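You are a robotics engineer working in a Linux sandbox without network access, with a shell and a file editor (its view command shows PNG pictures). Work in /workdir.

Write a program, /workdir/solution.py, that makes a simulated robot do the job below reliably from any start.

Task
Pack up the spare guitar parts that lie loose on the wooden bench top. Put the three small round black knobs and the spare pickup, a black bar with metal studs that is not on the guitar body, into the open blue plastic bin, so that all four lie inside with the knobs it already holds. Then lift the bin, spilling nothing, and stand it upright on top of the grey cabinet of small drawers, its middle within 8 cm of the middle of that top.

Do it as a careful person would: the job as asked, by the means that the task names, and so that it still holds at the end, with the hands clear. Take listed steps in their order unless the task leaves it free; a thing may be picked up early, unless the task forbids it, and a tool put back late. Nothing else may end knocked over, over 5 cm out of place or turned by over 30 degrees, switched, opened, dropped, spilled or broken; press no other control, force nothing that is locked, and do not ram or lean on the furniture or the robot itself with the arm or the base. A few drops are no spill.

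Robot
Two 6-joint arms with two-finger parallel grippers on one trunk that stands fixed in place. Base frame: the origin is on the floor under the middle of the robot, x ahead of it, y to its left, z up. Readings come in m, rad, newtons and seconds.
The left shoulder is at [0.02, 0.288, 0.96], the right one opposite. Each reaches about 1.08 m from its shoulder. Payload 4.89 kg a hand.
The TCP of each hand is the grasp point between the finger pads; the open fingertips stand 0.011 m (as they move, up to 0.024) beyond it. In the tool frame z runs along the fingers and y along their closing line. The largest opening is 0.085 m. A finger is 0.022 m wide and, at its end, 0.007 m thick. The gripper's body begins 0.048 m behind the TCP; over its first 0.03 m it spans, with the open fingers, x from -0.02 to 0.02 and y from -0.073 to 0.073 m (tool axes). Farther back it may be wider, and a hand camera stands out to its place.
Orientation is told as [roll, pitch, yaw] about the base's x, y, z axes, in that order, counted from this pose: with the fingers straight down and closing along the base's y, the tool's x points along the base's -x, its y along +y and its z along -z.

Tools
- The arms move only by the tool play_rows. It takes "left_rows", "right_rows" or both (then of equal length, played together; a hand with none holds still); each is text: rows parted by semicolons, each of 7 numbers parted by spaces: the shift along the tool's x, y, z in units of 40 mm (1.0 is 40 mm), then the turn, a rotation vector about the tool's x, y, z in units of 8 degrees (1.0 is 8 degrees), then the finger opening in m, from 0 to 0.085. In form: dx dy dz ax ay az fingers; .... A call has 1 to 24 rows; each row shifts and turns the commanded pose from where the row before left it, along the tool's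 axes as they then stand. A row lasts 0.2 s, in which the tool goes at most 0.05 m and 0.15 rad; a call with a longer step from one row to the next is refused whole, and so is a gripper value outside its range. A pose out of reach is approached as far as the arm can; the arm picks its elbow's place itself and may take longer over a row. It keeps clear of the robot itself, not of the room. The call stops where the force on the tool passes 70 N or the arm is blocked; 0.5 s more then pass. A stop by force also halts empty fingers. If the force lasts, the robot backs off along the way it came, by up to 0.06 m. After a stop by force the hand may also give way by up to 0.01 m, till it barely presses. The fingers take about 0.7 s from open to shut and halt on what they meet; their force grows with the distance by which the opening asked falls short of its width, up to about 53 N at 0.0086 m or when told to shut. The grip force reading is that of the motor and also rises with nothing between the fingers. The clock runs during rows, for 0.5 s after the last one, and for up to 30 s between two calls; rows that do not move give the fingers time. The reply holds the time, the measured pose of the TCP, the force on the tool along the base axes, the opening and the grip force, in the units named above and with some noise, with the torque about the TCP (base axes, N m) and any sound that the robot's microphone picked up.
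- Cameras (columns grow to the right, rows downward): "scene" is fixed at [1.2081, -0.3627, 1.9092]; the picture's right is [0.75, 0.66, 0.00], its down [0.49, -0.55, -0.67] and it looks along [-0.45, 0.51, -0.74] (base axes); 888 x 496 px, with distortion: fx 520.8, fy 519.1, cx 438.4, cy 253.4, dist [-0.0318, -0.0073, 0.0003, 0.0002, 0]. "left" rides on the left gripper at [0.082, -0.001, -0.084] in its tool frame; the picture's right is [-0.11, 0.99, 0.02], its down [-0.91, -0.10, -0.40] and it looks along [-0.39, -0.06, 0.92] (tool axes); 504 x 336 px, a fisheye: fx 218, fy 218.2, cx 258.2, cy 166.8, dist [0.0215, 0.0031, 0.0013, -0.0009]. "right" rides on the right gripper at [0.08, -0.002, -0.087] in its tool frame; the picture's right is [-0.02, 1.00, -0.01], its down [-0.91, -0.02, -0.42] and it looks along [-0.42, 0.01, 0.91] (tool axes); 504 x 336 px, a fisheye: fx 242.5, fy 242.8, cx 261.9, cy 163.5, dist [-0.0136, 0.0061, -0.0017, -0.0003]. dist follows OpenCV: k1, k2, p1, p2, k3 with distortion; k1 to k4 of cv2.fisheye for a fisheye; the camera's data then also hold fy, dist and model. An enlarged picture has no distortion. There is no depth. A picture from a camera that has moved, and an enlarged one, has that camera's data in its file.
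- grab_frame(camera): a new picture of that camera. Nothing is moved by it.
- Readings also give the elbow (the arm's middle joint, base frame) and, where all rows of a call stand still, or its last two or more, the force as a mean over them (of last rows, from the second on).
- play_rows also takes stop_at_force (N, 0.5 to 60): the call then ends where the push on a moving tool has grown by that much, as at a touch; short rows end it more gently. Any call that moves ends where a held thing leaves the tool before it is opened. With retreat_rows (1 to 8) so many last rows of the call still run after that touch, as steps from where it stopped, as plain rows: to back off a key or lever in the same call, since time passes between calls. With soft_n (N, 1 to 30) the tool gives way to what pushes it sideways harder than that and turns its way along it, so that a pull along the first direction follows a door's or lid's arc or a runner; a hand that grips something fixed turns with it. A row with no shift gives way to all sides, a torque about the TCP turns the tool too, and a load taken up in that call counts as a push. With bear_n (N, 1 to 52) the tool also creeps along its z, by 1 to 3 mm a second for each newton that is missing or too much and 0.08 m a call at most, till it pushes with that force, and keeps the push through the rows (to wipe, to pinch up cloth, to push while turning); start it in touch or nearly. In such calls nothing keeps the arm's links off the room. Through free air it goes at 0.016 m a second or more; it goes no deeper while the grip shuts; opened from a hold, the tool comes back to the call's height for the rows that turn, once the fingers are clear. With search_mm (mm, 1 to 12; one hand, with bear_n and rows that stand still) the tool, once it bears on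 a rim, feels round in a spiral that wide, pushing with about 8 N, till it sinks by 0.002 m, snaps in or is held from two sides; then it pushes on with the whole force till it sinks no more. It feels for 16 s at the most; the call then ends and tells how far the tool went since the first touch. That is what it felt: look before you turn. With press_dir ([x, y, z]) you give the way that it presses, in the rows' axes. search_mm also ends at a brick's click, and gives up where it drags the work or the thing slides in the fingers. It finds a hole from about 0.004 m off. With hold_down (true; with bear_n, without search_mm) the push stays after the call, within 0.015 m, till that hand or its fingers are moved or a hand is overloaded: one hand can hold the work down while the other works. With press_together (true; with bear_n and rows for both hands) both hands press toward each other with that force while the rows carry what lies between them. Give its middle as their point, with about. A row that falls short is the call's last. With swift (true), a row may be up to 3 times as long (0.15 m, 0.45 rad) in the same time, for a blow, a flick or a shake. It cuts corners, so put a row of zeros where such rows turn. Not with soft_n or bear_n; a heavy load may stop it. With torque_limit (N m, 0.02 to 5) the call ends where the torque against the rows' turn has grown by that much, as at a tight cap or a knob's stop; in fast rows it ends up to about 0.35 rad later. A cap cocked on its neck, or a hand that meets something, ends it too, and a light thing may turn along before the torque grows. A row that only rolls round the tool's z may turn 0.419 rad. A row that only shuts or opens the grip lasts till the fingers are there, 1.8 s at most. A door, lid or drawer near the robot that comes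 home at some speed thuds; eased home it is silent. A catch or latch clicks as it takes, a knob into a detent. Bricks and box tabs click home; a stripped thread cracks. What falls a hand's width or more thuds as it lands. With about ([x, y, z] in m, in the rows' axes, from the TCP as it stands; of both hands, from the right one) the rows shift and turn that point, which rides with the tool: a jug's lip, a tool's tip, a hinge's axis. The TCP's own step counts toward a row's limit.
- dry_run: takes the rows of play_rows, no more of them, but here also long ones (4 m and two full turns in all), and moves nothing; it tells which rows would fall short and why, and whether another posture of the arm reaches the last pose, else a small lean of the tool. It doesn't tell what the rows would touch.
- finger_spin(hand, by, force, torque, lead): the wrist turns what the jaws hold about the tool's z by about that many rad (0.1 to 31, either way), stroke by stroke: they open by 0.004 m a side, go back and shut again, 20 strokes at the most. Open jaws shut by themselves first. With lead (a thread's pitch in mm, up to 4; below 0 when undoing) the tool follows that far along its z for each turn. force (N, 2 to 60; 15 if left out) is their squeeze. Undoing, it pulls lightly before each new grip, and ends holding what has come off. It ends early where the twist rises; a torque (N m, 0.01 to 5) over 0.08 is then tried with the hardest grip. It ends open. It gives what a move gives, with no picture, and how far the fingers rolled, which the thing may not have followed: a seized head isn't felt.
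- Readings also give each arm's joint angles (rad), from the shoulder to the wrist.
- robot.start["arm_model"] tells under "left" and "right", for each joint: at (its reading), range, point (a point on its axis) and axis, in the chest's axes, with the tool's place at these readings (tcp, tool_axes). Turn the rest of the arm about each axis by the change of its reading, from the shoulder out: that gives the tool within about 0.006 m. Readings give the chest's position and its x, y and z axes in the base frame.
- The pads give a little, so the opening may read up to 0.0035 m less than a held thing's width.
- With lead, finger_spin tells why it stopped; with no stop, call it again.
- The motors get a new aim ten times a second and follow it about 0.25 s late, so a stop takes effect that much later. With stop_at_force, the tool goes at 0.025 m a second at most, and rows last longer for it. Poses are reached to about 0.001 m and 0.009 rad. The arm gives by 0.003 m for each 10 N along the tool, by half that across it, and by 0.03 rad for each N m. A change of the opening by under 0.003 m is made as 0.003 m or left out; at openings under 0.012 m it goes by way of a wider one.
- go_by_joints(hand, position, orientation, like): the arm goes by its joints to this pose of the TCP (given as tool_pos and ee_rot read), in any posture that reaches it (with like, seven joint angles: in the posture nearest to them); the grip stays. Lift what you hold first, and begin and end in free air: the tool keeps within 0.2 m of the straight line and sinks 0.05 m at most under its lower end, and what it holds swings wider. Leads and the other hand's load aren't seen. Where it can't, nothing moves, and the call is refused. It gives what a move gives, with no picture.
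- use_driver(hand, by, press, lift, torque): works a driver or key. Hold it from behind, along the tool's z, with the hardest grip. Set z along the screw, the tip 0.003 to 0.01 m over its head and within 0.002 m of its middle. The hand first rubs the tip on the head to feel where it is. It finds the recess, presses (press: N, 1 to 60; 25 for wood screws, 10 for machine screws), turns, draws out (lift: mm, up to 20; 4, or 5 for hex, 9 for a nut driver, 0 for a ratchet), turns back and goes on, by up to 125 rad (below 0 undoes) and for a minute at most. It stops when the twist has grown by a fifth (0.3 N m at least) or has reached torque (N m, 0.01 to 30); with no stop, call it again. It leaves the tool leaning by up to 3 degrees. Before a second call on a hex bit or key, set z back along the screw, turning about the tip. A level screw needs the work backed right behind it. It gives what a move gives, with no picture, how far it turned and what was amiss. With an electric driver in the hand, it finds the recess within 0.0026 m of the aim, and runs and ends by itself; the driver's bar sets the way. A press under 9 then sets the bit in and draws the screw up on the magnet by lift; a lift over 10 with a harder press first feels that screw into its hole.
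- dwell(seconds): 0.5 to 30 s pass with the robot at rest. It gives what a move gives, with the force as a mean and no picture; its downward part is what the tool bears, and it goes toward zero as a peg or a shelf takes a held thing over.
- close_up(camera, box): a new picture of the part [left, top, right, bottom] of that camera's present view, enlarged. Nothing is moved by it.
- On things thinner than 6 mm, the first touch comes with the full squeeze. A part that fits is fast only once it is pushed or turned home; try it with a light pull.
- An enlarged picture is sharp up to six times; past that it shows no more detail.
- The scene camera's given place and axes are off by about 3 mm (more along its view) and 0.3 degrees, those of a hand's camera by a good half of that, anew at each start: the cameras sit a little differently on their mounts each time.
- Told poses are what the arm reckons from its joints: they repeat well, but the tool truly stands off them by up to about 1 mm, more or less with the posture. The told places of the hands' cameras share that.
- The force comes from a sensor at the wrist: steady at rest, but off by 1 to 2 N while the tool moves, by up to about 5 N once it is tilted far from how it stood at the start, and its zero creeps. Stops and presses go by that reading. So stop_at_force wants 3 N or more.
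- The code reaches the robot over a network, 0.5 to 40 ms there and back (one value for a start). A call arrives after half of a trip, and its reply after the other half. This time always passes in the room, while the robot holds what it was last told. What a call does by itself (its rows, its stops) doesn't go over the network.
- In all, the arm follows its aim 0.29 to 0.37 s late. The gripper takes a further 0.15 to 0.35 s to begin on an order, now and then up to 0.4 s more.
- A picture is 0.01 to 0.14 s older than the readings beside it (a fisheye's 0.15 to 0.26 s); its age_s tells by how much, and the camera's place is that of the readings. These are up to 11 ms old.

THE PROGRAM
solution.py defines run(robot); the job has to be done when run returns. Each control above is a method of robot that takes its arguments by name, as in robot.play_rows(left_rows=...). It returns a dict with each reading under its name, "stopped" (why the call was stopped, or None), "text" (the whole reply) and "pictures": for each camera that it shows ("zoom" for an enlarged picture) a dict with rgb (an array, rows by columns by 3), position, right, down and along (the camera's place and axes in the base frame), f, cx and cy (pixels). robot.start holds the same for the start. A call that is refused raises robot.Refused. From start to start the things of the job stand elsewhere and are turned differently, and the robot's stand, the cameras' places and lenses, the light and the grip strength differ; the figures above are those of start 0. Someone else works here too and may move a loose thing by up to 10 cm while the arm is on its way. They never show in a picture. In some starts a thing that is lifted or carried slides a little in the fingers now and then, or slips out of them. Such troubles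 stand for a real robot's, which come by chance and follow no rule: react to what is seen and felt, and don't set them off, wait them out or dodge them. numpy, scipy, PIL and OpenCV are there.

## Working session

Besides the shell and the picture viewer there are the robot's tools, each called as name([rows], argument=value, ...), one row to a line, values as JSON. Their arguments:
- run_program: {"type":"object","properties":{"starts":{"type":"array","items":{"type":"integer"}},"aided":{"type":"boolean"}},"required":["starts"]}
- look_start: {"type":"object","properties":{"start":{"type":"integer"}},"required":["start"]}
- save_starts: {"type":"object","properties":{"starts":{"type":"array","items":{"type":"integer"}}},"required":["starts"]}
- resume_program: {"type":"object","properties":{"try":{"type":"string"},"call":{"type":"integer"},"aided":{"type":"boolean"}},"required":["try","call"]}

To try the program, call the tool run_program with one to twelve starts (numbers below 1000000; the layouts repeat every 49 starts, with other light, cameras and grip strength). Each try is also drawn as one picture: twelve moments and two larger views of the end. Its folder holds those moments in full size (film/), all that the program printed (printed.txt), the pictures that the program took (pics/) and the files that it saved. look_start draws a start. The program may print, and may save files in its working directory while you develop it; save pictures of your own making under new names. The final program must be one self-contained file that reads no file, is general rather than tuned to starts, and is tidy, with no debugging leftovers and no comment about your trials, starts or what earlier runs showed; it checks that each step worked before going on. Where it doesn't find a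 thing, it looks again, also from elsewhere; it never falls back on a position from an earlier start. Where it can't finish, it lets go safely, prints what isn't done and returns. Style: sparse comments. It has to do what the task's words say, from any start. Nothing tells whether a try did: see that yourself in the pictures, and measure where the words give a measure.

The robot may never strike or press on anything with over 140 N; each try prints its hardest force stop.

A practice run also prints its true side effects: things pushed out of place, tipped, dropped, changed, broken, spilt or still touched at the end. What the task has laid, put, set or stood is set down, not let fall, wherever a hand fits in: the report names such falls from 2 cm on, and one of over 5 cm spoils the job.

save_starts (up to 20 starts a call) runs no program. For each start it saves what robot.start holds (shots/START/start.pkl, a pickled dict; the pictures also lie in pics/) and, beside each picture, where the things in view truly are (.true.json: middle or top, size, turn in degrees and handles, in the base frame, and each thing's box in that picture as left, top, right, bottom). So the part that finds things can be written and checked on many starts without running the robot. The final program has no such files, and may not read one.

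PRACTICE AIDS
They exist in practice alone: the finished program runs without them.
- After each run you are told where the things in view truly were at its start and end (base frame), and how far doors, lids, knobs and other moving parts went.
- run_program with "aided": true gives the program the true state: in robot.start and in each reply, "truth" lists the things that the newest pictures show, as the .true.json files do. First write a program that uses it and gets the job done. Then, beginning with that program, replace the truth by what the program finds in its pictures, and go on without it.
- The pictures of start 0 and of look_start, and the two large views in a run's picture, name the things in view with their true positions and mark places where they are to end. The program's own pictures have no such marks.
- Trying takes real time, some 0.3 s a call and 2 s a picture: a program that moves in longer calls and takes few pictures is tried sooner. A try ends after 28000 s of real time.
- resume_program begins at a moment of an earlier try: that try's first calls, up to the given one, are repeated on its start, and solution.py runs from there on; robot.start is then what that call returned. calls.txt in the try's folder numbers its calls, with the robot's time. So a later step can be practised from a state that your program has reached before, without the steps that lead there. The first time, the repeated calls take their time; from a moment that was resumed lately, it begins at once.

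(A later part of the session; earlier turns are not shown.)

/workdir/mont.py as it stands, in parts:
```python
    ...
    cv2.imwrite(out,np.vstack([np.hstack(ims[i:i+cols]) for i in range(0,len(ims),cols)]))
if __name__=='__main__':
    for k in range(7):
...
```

View /workdir/view/scene0.png

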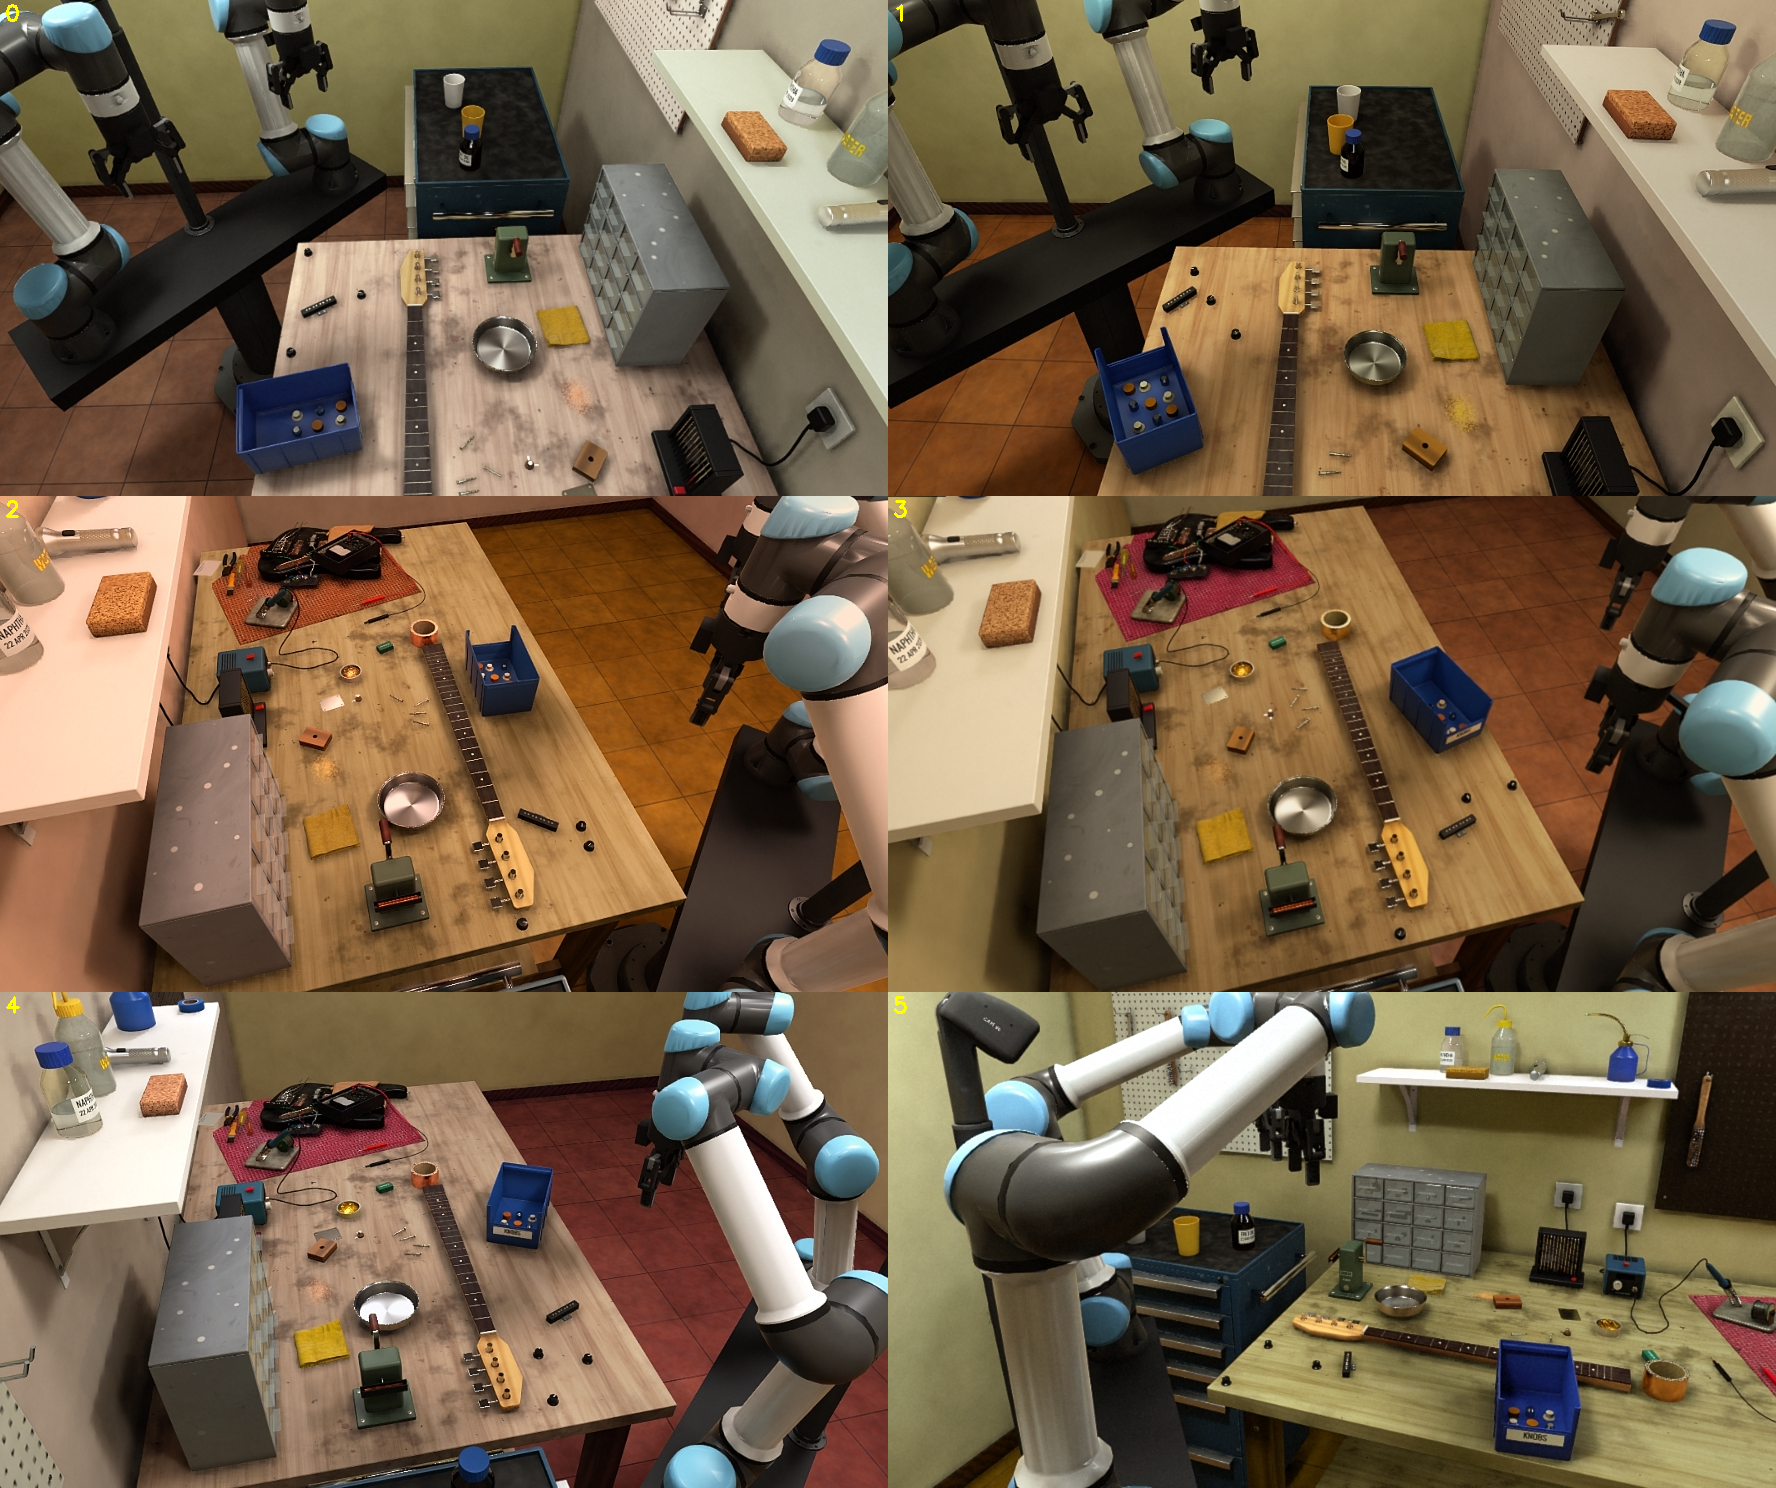

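View /workdir/view/scene2.png

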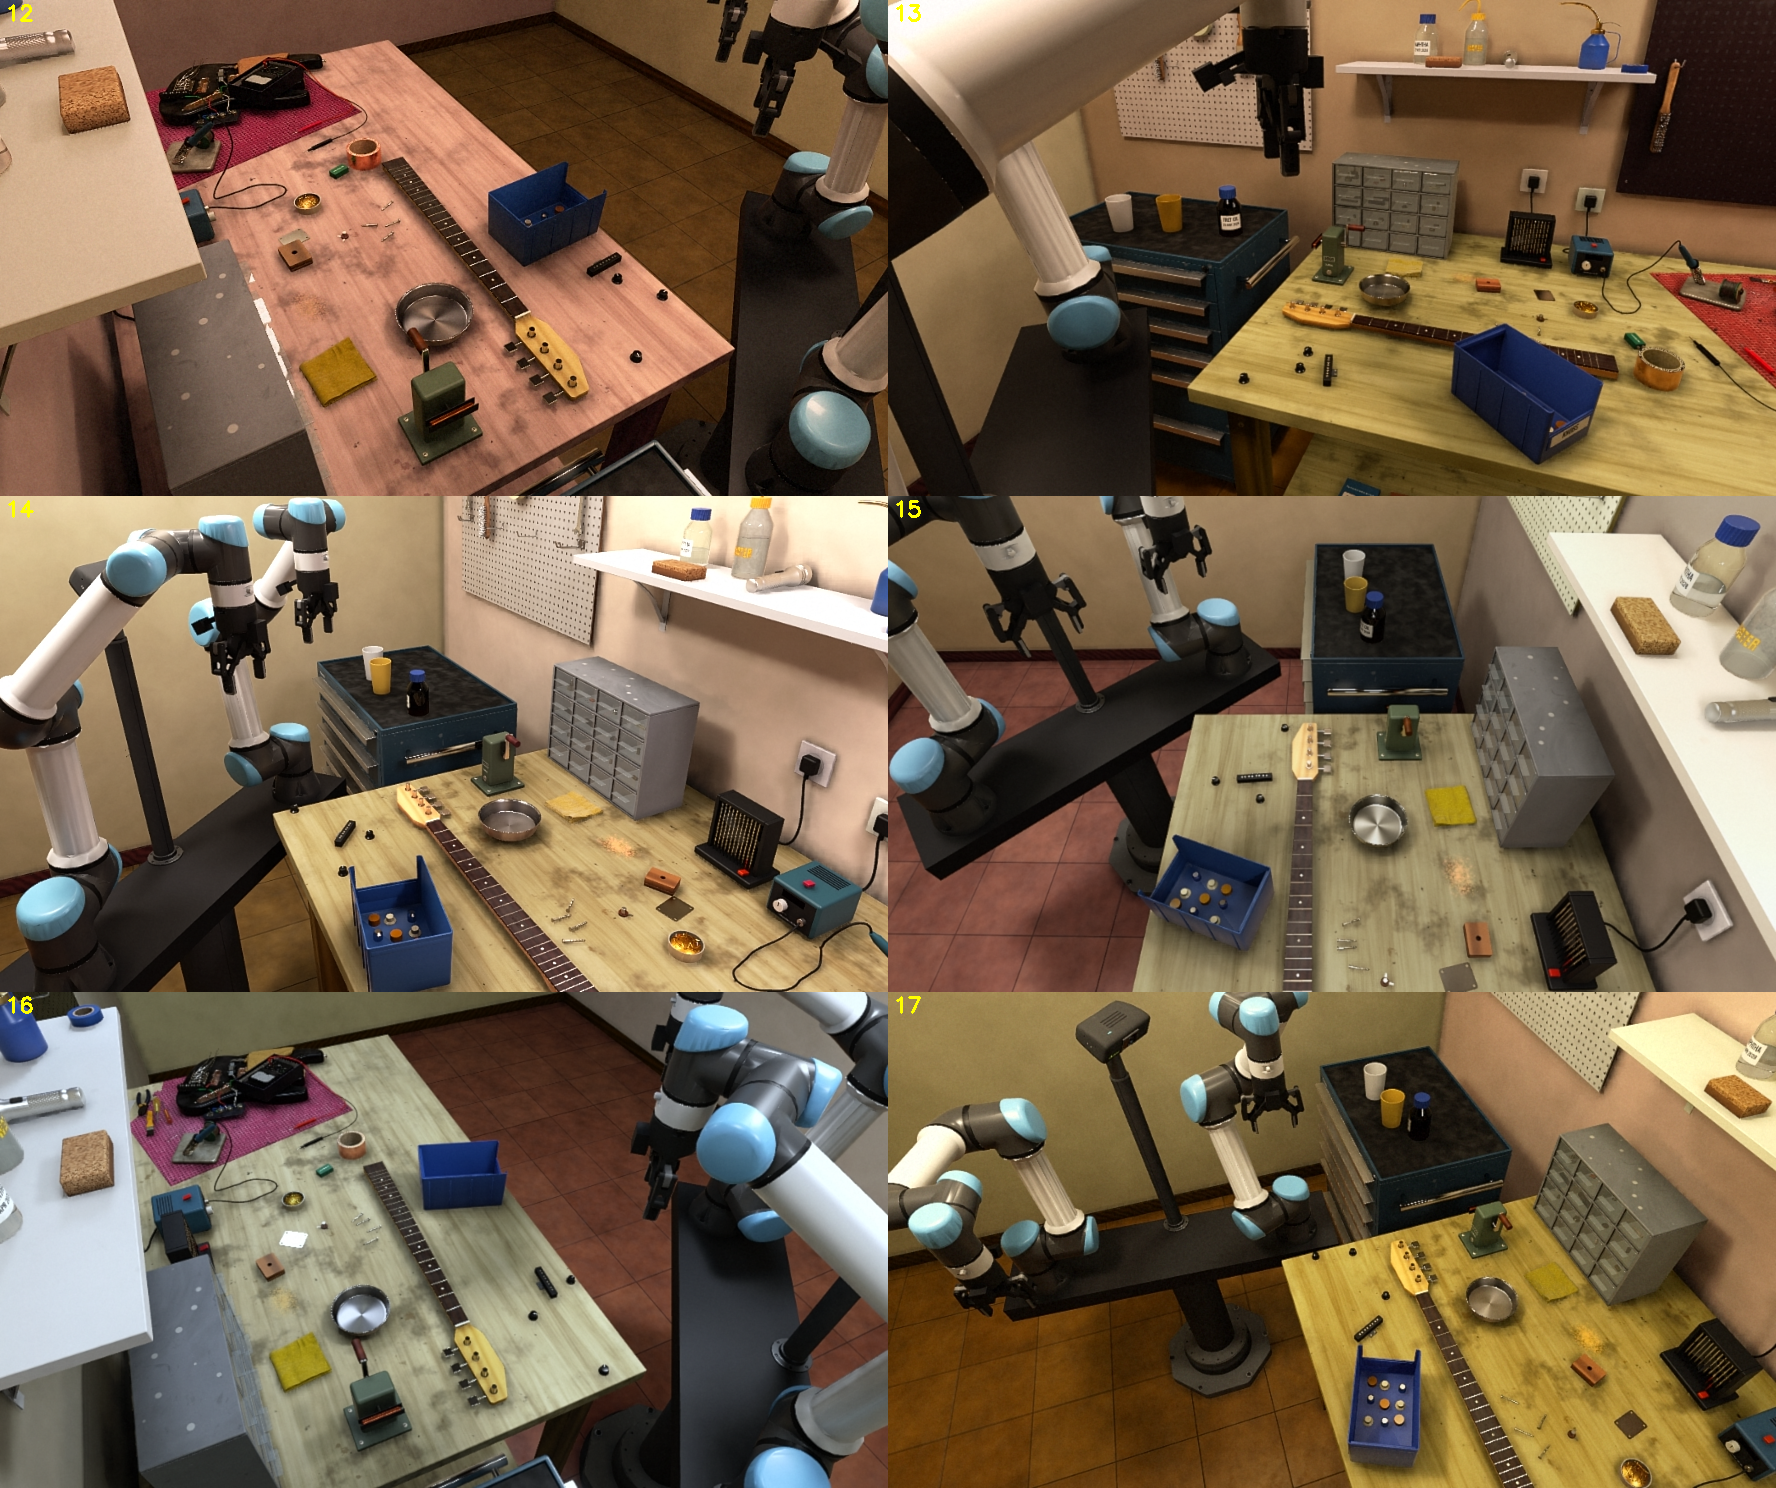

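View /workdir/view/left1.png

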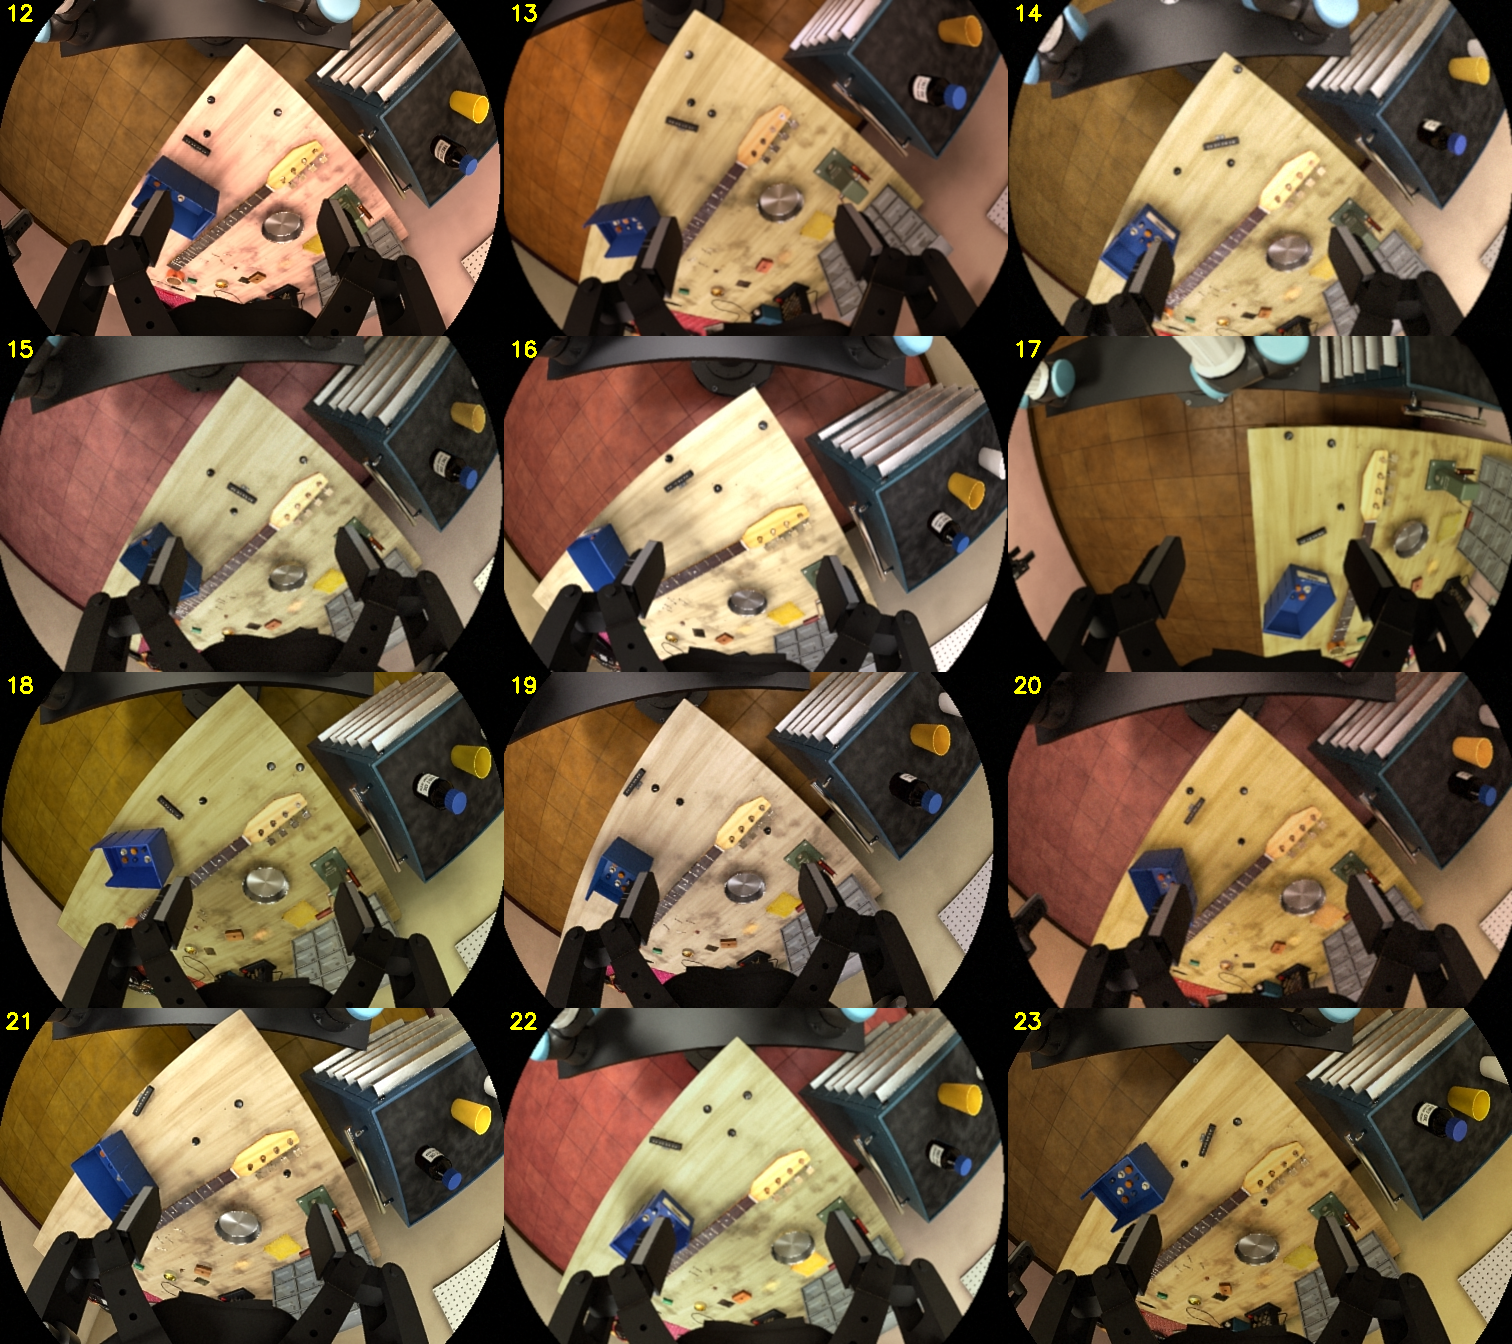

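View /workdir/view/scene4.png

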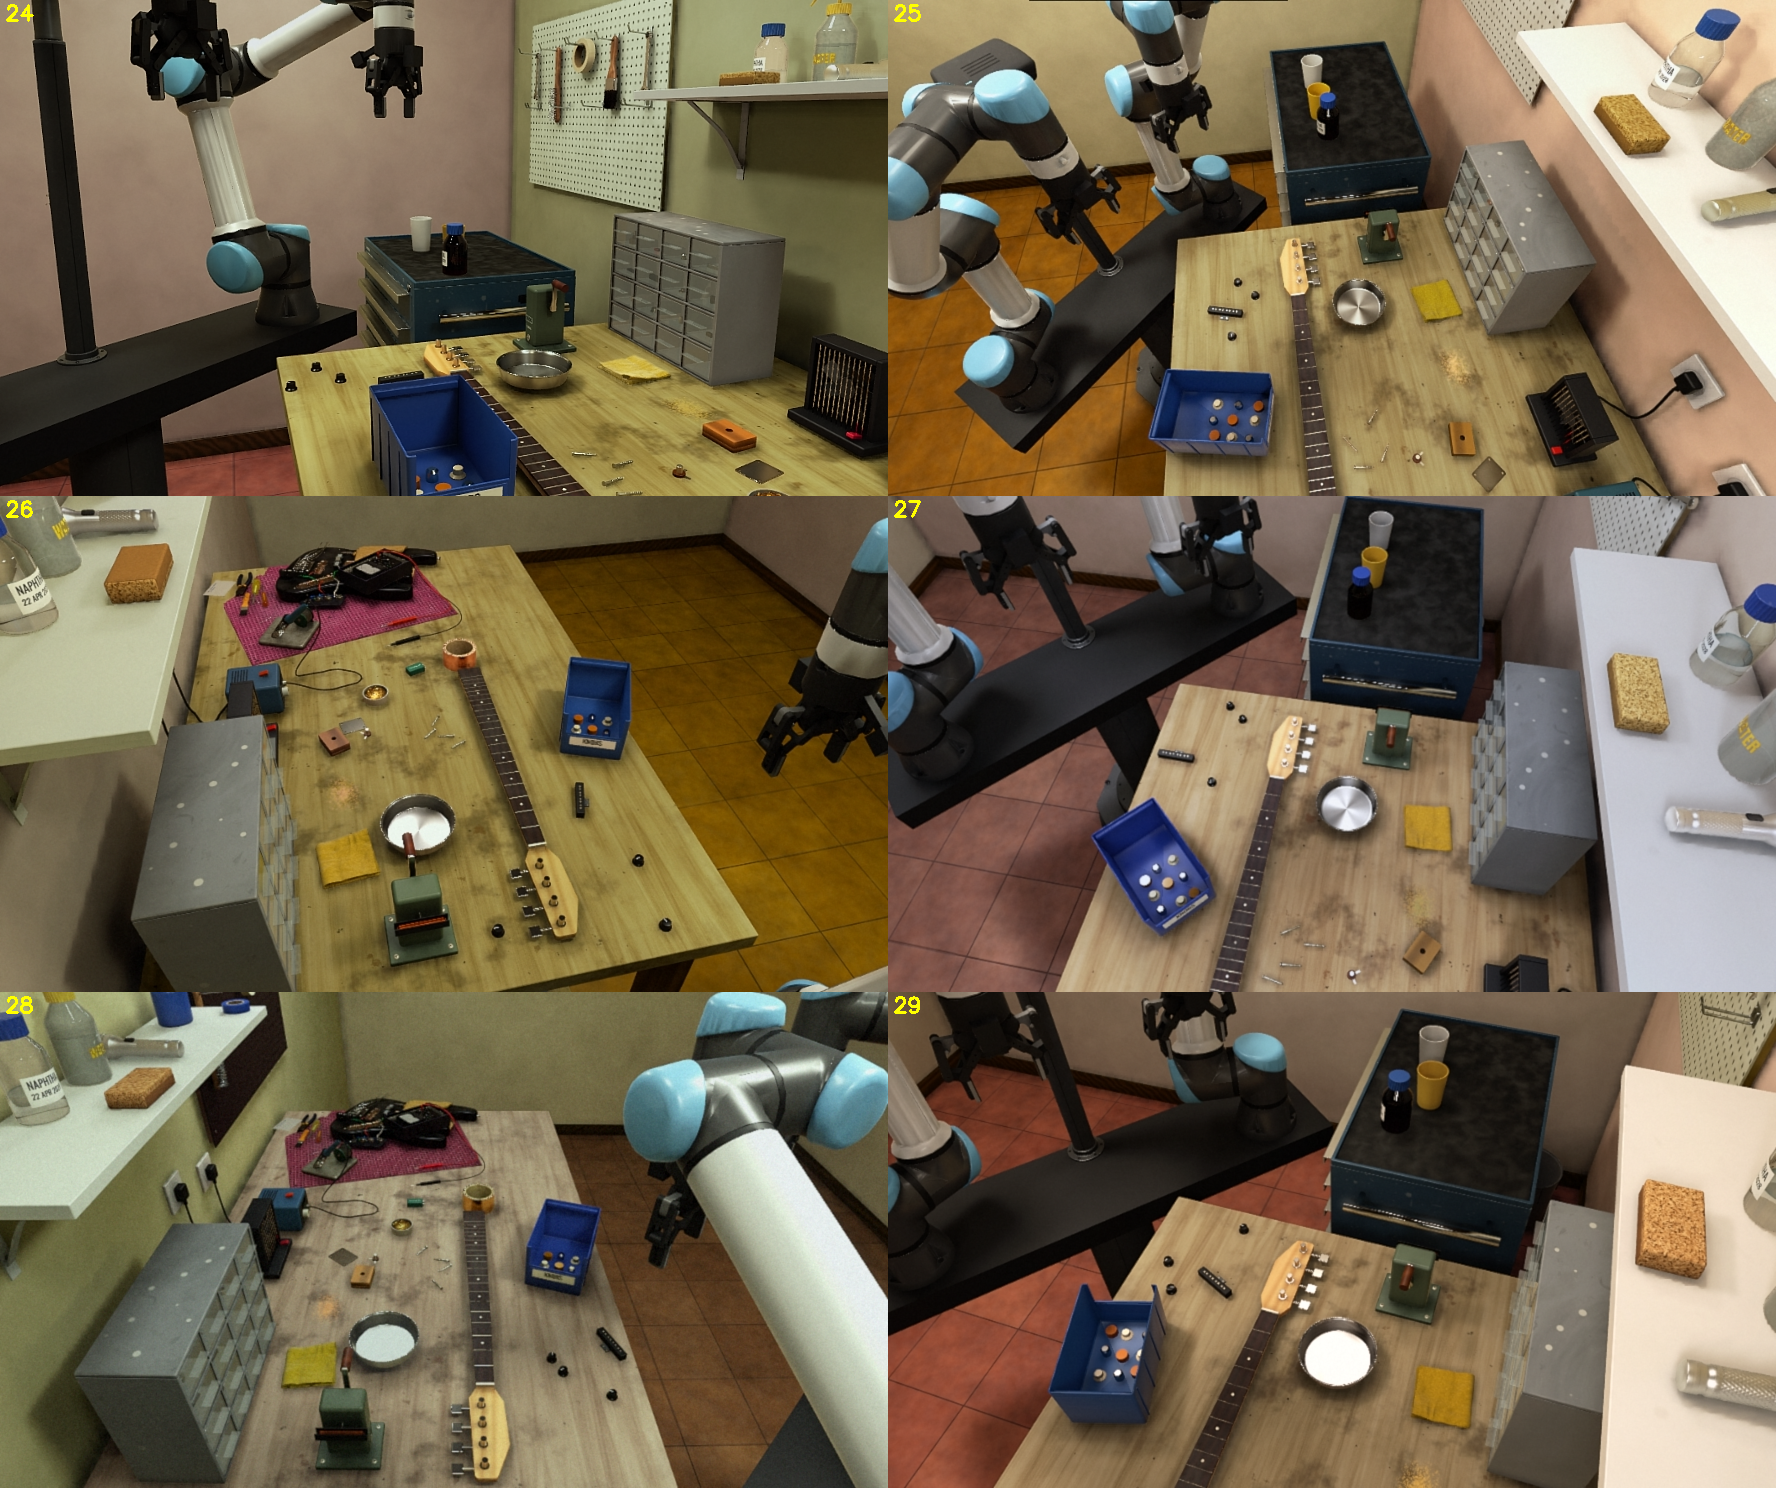

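```bash
cd /workdir; mkdir -p dev; cat > dev/base.py <<'E'
import numpy as np, cv2, pickle, time
from scipy.spatial.transform import Rotation as Rot
DOWN=np.diag([-1.,1.,-1.])
def rot(v): return Rot.from_rotvec(np.asarray(v,float)).as_matrix()
def Rz(a): return rot([0,0,a])
def Ry(a): return rot([0,a,0])
def Rx(a): return rot([a,0,0])
def pose_of(r,h): return np.array(r[h+'_tool_pos']), Rot.from_euler('xyz',r[h+'_ee_rot']).as_matrix()@DOWN
class X:
    def __init__(s,robot):
        s.r=robot; s.last=dict(robot.start); s.w={h:min(0.085,robot.start[h+'_width']) for h in('left','right')}; s.pics=[]
    def upd(s,r):
        s.last.update(r); return r
    def rows(s,h,p,R,w=None,step=0.04,p0=None,R0=None):
        if p0 is None: p0,R0=pose_of(s.last,h)
        if w is not None: s.w[h]=w
        rv=Rot.from_matrix(R0.T@R).as_rotvec()
        n=int(max(1,np.ceil(np.linalg.norm(p-p0)/step),np.ceil(np.linalg.norm(rv)/(step*3))))
        out=[]
        for i in range(n):
            Ri=R0@rot(rv*i/n)
            out.append(' '.join('%.5f'%v for v in [*(Ri.T@(p-p0)/n/0.04),*(rv/n/np.radians(8)),s.w[h]]))
        return out
    def move(s,h,p,R,w=None,step=0.04,**k):
        rows=s.rows(h,np.array(p,float),R,w,step)
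        for i in range(0,len(rows),24):
            r=s.upd(s.r.play_rows(**{h+'_rows':';'.join(rows[i:i+24])},**k))
            if r['stopped']: print('STOP',r['stopped']);break
        q,Q=pose_of(s.last,h)
        print('move',h,np.round(p,4),'err',np.round(q-p,4),np.round(Rot.from_matrix(Q@R.T).as_rotvec(),4),'F',r[h+'_force'],'T',r[h+'_torque'],'w',r[h+'_width'],r[h+'_grip_force'],'t',r['clock'])
        return r
    def grip(s,h,w):
        s.w[h]=w
        r=s.upd(s.r.play_rows(**{h+'_rows':f'0 0 0 0 0 0 {w};0 0 0 0 0 0 {w}'}))
        print('grip',w,r[h+'_width'],r[h+'_grip_force'],'F',r[h+'_force'],'T',r[h+'_torque'])
        return r
    def pic(s,c,name,box=None):
        r=s.r.grab_frame(camera=c) if box is None else s.r.close_up(camera=c,box=[int(b) for b in box])
        p=dict(r['pictures'][c if box is None else 'zoom']); p['name']=name; p['truth']=r.get('truth')
        p['state']={k:v for k,v in s.last.items() if k not in('pictures','text')}
        s.pics.append(p); return p
    def save(s): pickle.dump(s.pics,open('pics.pkl','wb'))
def project(c,P):
    d=np.asarray(P,float)-c['position']
    x,y,z=d@c['right'],d@c['down'],d@c['along']
    k=c.get('dist'); m=c.get('model')
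    if m=='fisheye':
        r=np.hypot(x,y)+1e-12; t=np.arctan2(r,z); td=t*(1+k[0]*t**2+k[1]*t**4+k[2]*t**6+k[3]*t**8)
        u,v=x/r*td,y/r*td
    else:
        u,v=x/z,y/z
        if k is not None:
            r2=u*u+v*v; g=1+k[0]*r2+k[1]*r2**2+k[4]*r2**3
            u,v=u*g+2*k[2]*u*v+k[3]*(r2+2*u*u),v*g+k[2]*(r2+2*v*v)+2*k[3]*u*v
    return np.stack([c['cx']+c['f']*u,c['cy']+c.get('fy',c['f'])*v],-1)
def truth(r,name): return [t for t in r['truth'] if t['name']==name]
E
cat > dev/e1.py <<'E'
def run(robot):
    x=X(robot)
    print(robot.start.keys()); print(robot.start['truth'])
    sc=robot.start['pictures']['scene']
    p,R=pose_of(x.last,'right')
    t=time.time()
    r=x.move('right',[0.55,-0.25,1.25],Rz(np.radians(41))@DOWN,0.03)
    print(time.time()-t,r.keys(),r['pictures'].keys()); print(r['text'])
    u=project(sc,[0.55,-0.25,1.33]); 
    pz=x.pic('scene','rg',[u[0]-120,u[1]-100,u[0]+120,u[1]+100]); print({k:(v if k!='rgb' else v.shape) for k,v in pz.items() if k not in('state','truth')})
    b=truth(robot.start,'knob bin')[0]; c=np.array(b['centre'])
    for i,(dx,dy,z,yaw) in enumerate([(0,0,1.15,0),(0,0,1.05,56),(0,0,1.05,-34)]):
        x.move('right',[c[0]+dx,c[1]+dy,z],Rz(np.radians(yaw))@DOWN,0.085)
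        t=time.time()
        x.pic('right',f'bin{i}'); print(time.time()-t)
        pz=x.pic('right',f'binz{i}',[130,50,390,270]); print({k:(v if k!='rgb' else v.shape) for k,v in pz.items() if k not in('state','truth')})
    print(robot.dry_run(right_rows='-20 0 0 0 0 0 0.085; 0 0 0 0 0 5 0.085'))
    # look at the right gripper with the left camera
    x.move('right',[0.5,-0.2,1.2],DOWN,0.03)
    Rl=Rz(-np.pi/2)@Ry(-np.radians(65))@DOWN
    x.move('left',[0.48,0.12,1.33],Rl,0.085)
    for i,(yaw,w) in enumerate([(0,0.03),(-90,0.03),(-90,0.085),(-90,0.003),(90,0.04),(45,0.03)]):
        x.move('right',[0.5,-0.2,1.15],Rz(np.radians(yaw))@DOWN,w); x.grip('right',w)
        pl=x.pic('left',f'g{i}')
        u=project(pl,[0.5,-0.2,1.24])
        x.pic('left',f'gz{i}',[u[0]-90,u[1]-80,u[0]+90,u[1]+80])
        if yaw==-90 and w==0.003: x.move('right',[0.5,-0.2,1.15],DOWN,w)
    x.save()
E
cat dev/base.py dev/e1.py > solution.py
```

```text
(no output)
```

run_program(starts=[0], aided=true)

```text
start 0: the program ran to its end; ended at 39 s after 39 calls; force stops 0; side effects: none; picture: runs/003_start0/film.png
truly, at the start (base frame, m): control knob middle [0.504, 0.131, 0.838], turned -131.0 degrees; knob bin middle [0.687, -0.197, 0.892], turned 146.0 degrees; control knob middle [0.281, 0.133, 0.838], turned 166.0 degrees; control knob middle [0.506, -0.1, 0.838], turned 62.0 degrees; spare pickup middle [0.46, 0.029, 0.839], turned 74.0 degrees; parts cabinet top top [1.024, 0.577, 1.123], turned -46.0 degrees
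truly, at the end (base frame, m): control knob middle [0.504, 0.131, 0.838], turned -131.0 degrees; knob bin middle [0.687, -0.197, 0.892], turned 146.0 degrees; control knob middle [0.281, 0.133, 0.838], turned 166.0 degrees; control knob middle [0.506, -0.1, 0.838], turned 62.0 degrees; spare pickup middle [0.46, 0.029, 0.839], turned 74.0 degrees; parts cabinet top top [1.024, 0.577, 1.123], turned -46.0 degrees; skirted knob middle [0.646, -0.191, 0.841], turned 162.0 degrees; dome knob middle [0.677, -0.214, 0.844], turned 115.0 degrees; dome knob middle [0.676, -0.15, 0.844], turned 21.0 degrees; barrel knob middle [0.699, -0.176, 0.841], turned -26.0 degrees; barrel knob middle [0.709, -0.225, 0.841], turned 68.0 degrees; barrel knob middle [0.703, -0.113, 0.841], turned -120.0 degrees; skirted knob middle [0.732, -0.195, 0.841], turned -73.0 degrees; skirted knob middle [0.725, -0.134, 0.841], turned -167.0 degrees; dome knob middle [0.757, -0.164, 0.844], turned 146.0 degrees
 [0.646, -0.191, 0.841], 'size': [0.024, 0.024, 0.014], 'yaw': 162.0, 'tilt': 0, 'foot_top_z': [0.834, 0.848]}, {'name': 'skirted knob', 'centre': [0.732, -0.195, 0.841], 'size': [0.024, 0.024, 0.014], 'yaw': -73.0, 'tilt': 0, 'foot_top_z': [0.834, 0.848]}, {'name': 'dome knob', 'centre': [0.757, -0.164, 0.844], 'size': [0.019, 0.019, 0.019], 'yaw': 146.0, 'tilt': 0, 'foot_top_z': [0.834, 0.853]}, {'name': 'skirted knob', 'centre': [0.725, -0.134, 0.841], 'size': [0.024, 0.024, 0.014], 'yaw': -167.0, 'tilt': 0, 'foot_top_z': [0.834, 0.848]}, {'name': 'barrel knob', 'centre': [0.703, -0.113, 0.841], 'size': [0.024, 0.024, 0.013], 'yaw': -120.0, 'tilt': 0, 'foot_top_z': [0.834, 0.847]}, {'name': 'bass neck', 'centre': [0.787, 0.034, 0.85], 'size': [0.81, 0.07, 0.04], 'yaw': -46.0, 'tilt': 0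, 'foot_top_z': [0.83, 0.87]}], 'pictures': {}}
move right [ 0.5 -0.2  1.2] err [-0.0015  0.      0.    ] [-0.002 -0.007  0.002] F [0.1, 0.3, 0.0] T [-0.05, 0.01, -0.01] w 0.03 0.2 t 11.9
move left [0.48 0.12 1.33] err [ 0.0001  0.0003 -0.0001] [-0.0035 -0.0013  0.0005] F [0.8, 1.3, -0.2] T [-0.11, 0.16, -0.15] w 0.0853 0.2 t 15.8
move right [ 0.5  -0.2   1.15] err [-0.0003  0.      0.    ] [ 0.005  0.001 -0.   ] F [0.5, -0.2, 0.2] T [0.02, 0.06, 0.0] w 0.03 0.1 t 16.9
grip 0.03 0.03 0.0 F [0.5, 0.1, 0.4] T [-0.02, 0.06, 0.01]
move right [ 0.5  -0.2   1.15] err [-0.0004  0.      0.    ] [0.002  0.     0.0018] F [0.1, 0.5, 0.3] T [-0.07, 0.02, 0.01] w 0.03 0.1 t 21.5
grip 0.03 0.03 0.0 F [0.2, 0.4, 0.2] T [-0.07, 0.04, 0.01]
move right [ 0.5  -0.2   1.15] err [ 0.0003 -0.0003 -0.0002] [-0.005  -0.005  -0.0052] F [0.3, 0.3, 0.2] T [-0.05, 0.06, 0.0] w 0.0848 0.0 t 24.2
grip 0.085 0.0848 0.0 F [0.3, 0.1, 0.2] T [-0.02, 0.06, -0.01]
move right [ 0.5  -0.2   1.15] err [-0.0006  0.0005 -0.0001] [0.004  0.001  0.0058] F [0.3, 0.4, -0.1] T [-0.06, 0.05, -0.01] w 0.0027 0.1 t 26.9
grip 0.003 0.0027 0.1 F [0.0, 0.4, -0.1] T [-0.07, 0.01, 0.0]
move right [ 0.5  -0.2   1.15] err [ 0.0001 -0.0003 -0.0003] [-0.002  0.    -0.007] F [0.0, 0.6, 0.4] T [-0.09, 0.01, 0.01] w 0.0027 0.0 t 31.5
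move right [ 0.5  -0.2   1.15] err [ 0.0001 -0.0002 -0.0002] [-0.      0.003   0.0082] F [0.1, 0.3, -0.1] T [-0.04, 0.03, 0.0] w 0.04 0.0 t 35.0
grip 0.04 0.04 0.0 F [0.1, 0.3, 0.0] T [-0.04, 0.04, 0.0]
move right [ 0.5  -0.2   1.15] err [ 0.0001 -0.0002 -0.0001] [ 0.0042  0.0014 -0.0004] F [0.2, 0.0, 0.2] T [-0.02, 0.03, 0.0] w 0.03 0.1 t 38.2
grip 0.03 0.03 0.0 F [0.2, 0.1, 0.0] T [-0.02, 0.04, 0.01]
```

```bash
cd /workdir; ls runs/003_start0 runs/003_start0/pics; cut -c1-1000 runs/003_start0/printed.txt | head -40; head -5 runs/003_start0/calls.txt | cut -c1-300
cat > dev/show.py <<'E'
import pickle,sys,cv2,numpy as np,re
def tile(ims,cols):
    h=max(i.shape[0] for i in ims); w=max(i.shape[1] for i in ims)
    ims=[cv2.copyMakeBorder(i,0,h-i.shape[0],0,w-i.shape[1],0) for i in ims]
    while len(ims)%cols: ims.append(ims[0]*0)
    return np.vstack([np.hstack(ims[i:i+cols]) for i in range(0,len(ims),cols)])
if __name__=='__main__':
    P=pickle.load(open(sys.argv[1]+'/pics.pkl','rb'))
    ims=[]
    for p in P:
        if re.fullmatch(sys.argv[2],p['name']):
            im=p['rgb'][:,:,::-1].copy(); cv2.putText(im,p['name'],(5,20),0,0.6,(0,255,255),1); ims.append(im)
    cv2.imwrite('view/t.png',tile(ims,int(sys.argv[3])))
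E
python3 dev/show.py runs/003_start0 'bin.*' 2
```

```text
runs/003_start0:
calls.txt
film
film.png
pics
pics.pkl
printed.txt
solution.py

runs/003_start0/pics:
000_left.json
000_left.png
000_right.json
000_right.png
000_scene.json
000_scene.png
002_zoom.json
002_zoom.png
004_right.json
004_right.png
005_zoom.json
005_zoom.png
008_right.json
008_right.png
009_zoom.json
009_zoom.png
011_right.json
011_right.png
012_zoom.json
012_zoom.png
020_left.json
020_left.png
021_zoom.json
021_zoom.png
025_left.json
025_left.png
026_zoom.json
026_zoom.png
029_left.json
029_left.png
030_zoom.json
030_zoom.png
034_left.json
034_left.png
035_zoom.json
035_zoom.png
040_left.json
040_left.png
041_zoom.json
041_zoom.png
044_left.json
044_left.png
045_zoom.json
045_zoom.png
dict_keys(['stopped', 'text', 'clock', 'left_tool_pos', 'left_ee_rot', 'left_force', 'left_torque', 'left_width', 'left_grip_force', 'left_joint angles', 'left_elbow', 'right_tool_pos', 'right_ee_rot', 'right_force', 'right_torque', 'right_width', 'right_grip_force', 'right_joint angles', 'right_elbow', 'chest position', 'chest axes', 'truth', 'pictures', 'arm_model'])
[{'name': 'control knob', 'centre': [0.504, 0.131, 0.838], 'size': [0.023, 0.023, 0.016], 'yaw': -131.0, 'tilt': 0, 'foot_top_z': [0.831, 0.846]}, {'name': 'knob bin', 'centre': [0.687, -0.197, 0.892], 'size': [0.146, 0.229, 0.122], 'yaw': 146.0, 'tilt': 0, 'foot_top_z': [0.831, 0.952], 'handles': [[0.75, -0.105, 0.894]]}, {'name': 'control knob', 'centre': [0.281, 0.133, 0.838], 'size': [0.023, 0.023, 0.016], 'yaw': 166.0, 'tilt': 0, 'foot_top_z': [0.831, 0.846]}, {'name': 'control knob', 'centre': [0.506, -0.1, 0.838], 'size': [0.023, 0.023, 0.016], 'yaw': 62.0, 'tilt': 0, 'foot_top_z': [0.831, 0.846]}, {'name': 'spare pickup', 'centre': [0.46, 0.029,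 0.839], 'size': [0.092, 0.029, 0.018], 'yaw': 74.0, 'tilt': 0, 'foot_top_z': [0.831, 0.848]}, {'name': 'parts cabinet top', 'top': [1.024, 0.577, 1.123], 'size': [0.378, 0.144], 'yaw': -46.0}]
move right [ 0.55 -0.25  1.25] err [-0.0001 -0.0008  0.0003] [ 0.0013 -0.0015  0.0034] F [0.2, 0.4, 0.0] T [-0.03, 0.02, 0.02] w 0.03 0.1 t 1.9
1.2755138874053955 dict_keys(['stopped', 'text', 'clock', 'left_tool_pos', 'left_ee_rot', 'left_force', 'left_torque', 'left_width', 'left_grip_force', 'left_joint angles', 'left_elbow', 'right_tool_pos', 'right_ee_rot', 'right_force', 'right_torque', 'right_width', 'right_grip_force', 'right_joint angles', 'right_elbow', "right joints allow a turn about the tool's z of", 'chest position', 'chest axes', 'truth', 'pictures']) dict_keys([])
clock: 1.9
left_tool_pos: [0.3347, 0.1967, 1.3229]
left_ee_rot: [0.0, 0.0, 0.004]
left_force: [-0.2, 0.0, -0.1]
left_torque: [0.0, -0.02, 0.0]
left_width: 0.0853
left_grip_force: 0.1
left_joint angles: [0.295, -0.267, 0.0, 1.318, 1.051, 1.571, 0.297]
left_elbow: [-0.0491, 0.4461, 1.3701]
right_tool_pos: [0.5499, -0.2508, 1.2503]
right_ee_rot: [0.0, -0.002, 0.719]
right_force: [0.2, 0.4, 0.0]
right_torque: [-0.03, 0.02, 0.02]
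right_width: 0.03
right_grip_force: 0.1
right_joint angles: [0.07, 0.054, 0.0, 1.237, 1.293, 1.569, -0.649]
right_elbow: [0.0832, -0.4109, 1.3839]
right joints allow a turn about the tool's z of: [3.665, -2.269]
chest position: [0.0001, -0.0, 0.96]
chest axes: [[1.0, 0.0001, 0.0], [-0.0001, 1.0, -0.0001], [0.0, 0.0001, 1.0]]
{'position': array([ 1.2081, -0.3627,  1.9092]), 'right': array([0.7505, 0.6609, 0.    ]), 'down': array([ 0.4884, -0.5546, -0.6737]), 'along': array([-0.4453,  0.5056, -0.739 ]), 'f': 1262.2, 'cx': 1131.3, 'cy': 240.3, 'age_s': 0.039, 'rgb': (498, 888, 3), 'name': 'rg'}
move right [ 0.687 -0.197  1.15 ] err [ 0.     -0.0004 -0.0002] [-0.009  0.002 -0.005] F [0.1, 0.0, 0.5] T [-0.01, 0.01, -0.01] w 0.0853 0.1 t 3.8
0.47316956520080566
{'position': array([ 0.6085, -0.1978,  1.2376]), 'right': array([0.0202, 0.9998, 0.0044]), 'down': array([ 0.9084, -0.0202,  0.4175]), 'along': array([ 0.4175, -0.0045, -0.9086]), 'f': 384.9, 'cx': 256.5, 'cy': 259.9, 'age_s': 0.175, 'rgb': (504, 504, 3), 'name': 'binz0'}
move right [ 0.687 -0.197  1.05 ] err [ 0.0001  0.0006 -0.0008] [ 0.0091 -0.0025 -0.0004] F [0.2, 0.0, 0.4] T [-0.01, 0.02, 0.02] w 0.0853 0.0 t 6.3
0.7076585292816162
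{'position': array([ 0.6445, -0.2633,  1.1365]), 'right': array([-0.8204,  0.5715,  0.0178]), 'down': array([0.5227, 0.7372, 0.4281]), 'along': array([ 0.2316,  0.3606, -0.9035]), 'f': 384.9, 'cx': 256.5, 'cy': 259.9, 'age_s': 0.169, 'rgb': (504, 504, 3), 'name': 'binz1'}
move right [ 0.687 -0.197  1.05 ] err [0.0003 0.     0.0004] [-0.0041  0.0064 -0.0016] F [0.5, 0.0, 0.2] T [-0.02, 0.07, 0.01] w 0.0853 0.1 t 9.9
0.4534175395965576
{'position': array([ 0.6216, -0.1537,  1.1387]), 'right': array([0.5726, 0.8198, 0.0061]), 'down': array([ 0.7436, -0.5225,  0.4172]), 'along': array([ 0.3452, -0.2343, -0.9089]), 'f': 384.9, 'cx': 256.5, 'cy': 259.9, 'age_s': 0.169, 'rgb': (504, 504, 3), 'name': 'binz2'}
{'stopped': None, 'text': 'right hand would fall short: row 1, 2 (row 1: joint 3 at its end (1 is at the shoulder); short by 0.525 m and 0.0 rad; no clear posture reaches the last pose from here)', 'right hand would fall short': 'row 1, 2 (row 1: joint 3 at its end (1 is at the shoulder); short by 0.525 m and 0.0 rad; no clear posture reaches the last pose from here)', 'truth': [{'name': 'control knob', 'centre': [0.504, 0.131, 0.838], 'size': [0.023, 0.023, 0.016], 'yaw': -131.0, 'tilt': 0, 'foot_top_z': [0.831, 0.846]}, {'name': 'knob bin', 'centre': [0.687, -0.197, 0.892], 'size': [0.146, 0.229, 0.122], 'yaw': 146.0, 'tilt': 0, 'foot_top_z': [0.831, 0.952], 'handles': [[0.75, -0.105, 0.894]]}, {'name': 'control knob', 'centre': [0.281, 0.133, 0.838], 'size': [0.023, 0.023, 0.016], 'yaw': 166.0, 'tilt': 0, 'foot_top_z': [0.831, 0.846]}, {'name': 'control knob', 'centre': [0.506, -0.1, 0.838], 'size': [0.023, 0.023, 0.016], 'yaw': 62.0, 'tilt': 0, 'foot_top_z': [0.831, 0.846]}, {'name
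move right [ 0.5 -0.2  1.2] err [-0.0015  0.      0.    ] [-0.002 -0.007  0.002] F [0.1, 0.3, 0.0] T [-0.05, 0.01, -0.01] w 0.03 0.2 t 11.9
move left [0.48 0.12 1.33] err [ 0.0001  0.0003 -0.0001] [-0.0035 -0.0013  0.0005] F [0.8, 1.3, -0.2] T [-0.11, 0.16, -0.15] w 0.0853 0.2 t 15.8
move right [ 0.5  -0.2   1.15] err [-0.0003  0.      0.    ] [ 0.005  0.001 -0.   ] F [0.5, -0.2, 0.2] T [0.02, 0.06, 0.0] w 0.03 0.1 t 16.9
grip 0.03 0.03 0.0 F [0.5, 0.1, 0.4] T [-0.02, 0.06, 0.01]
move right [ 0.5  -0.2   1.15] err [-0.0004  0.      0.    ] [0.002  0.     0.0018] F [0.1, 0.5, 0.3] T [-0.07, 0.02, 0.01] w 0.03 0.1 t 21.5
1 1.9 s play_rows
2 1.9 s close_up
3 3.8 s play_rows
4 3.8 s grab_frame
5 3.9 s close_up
```

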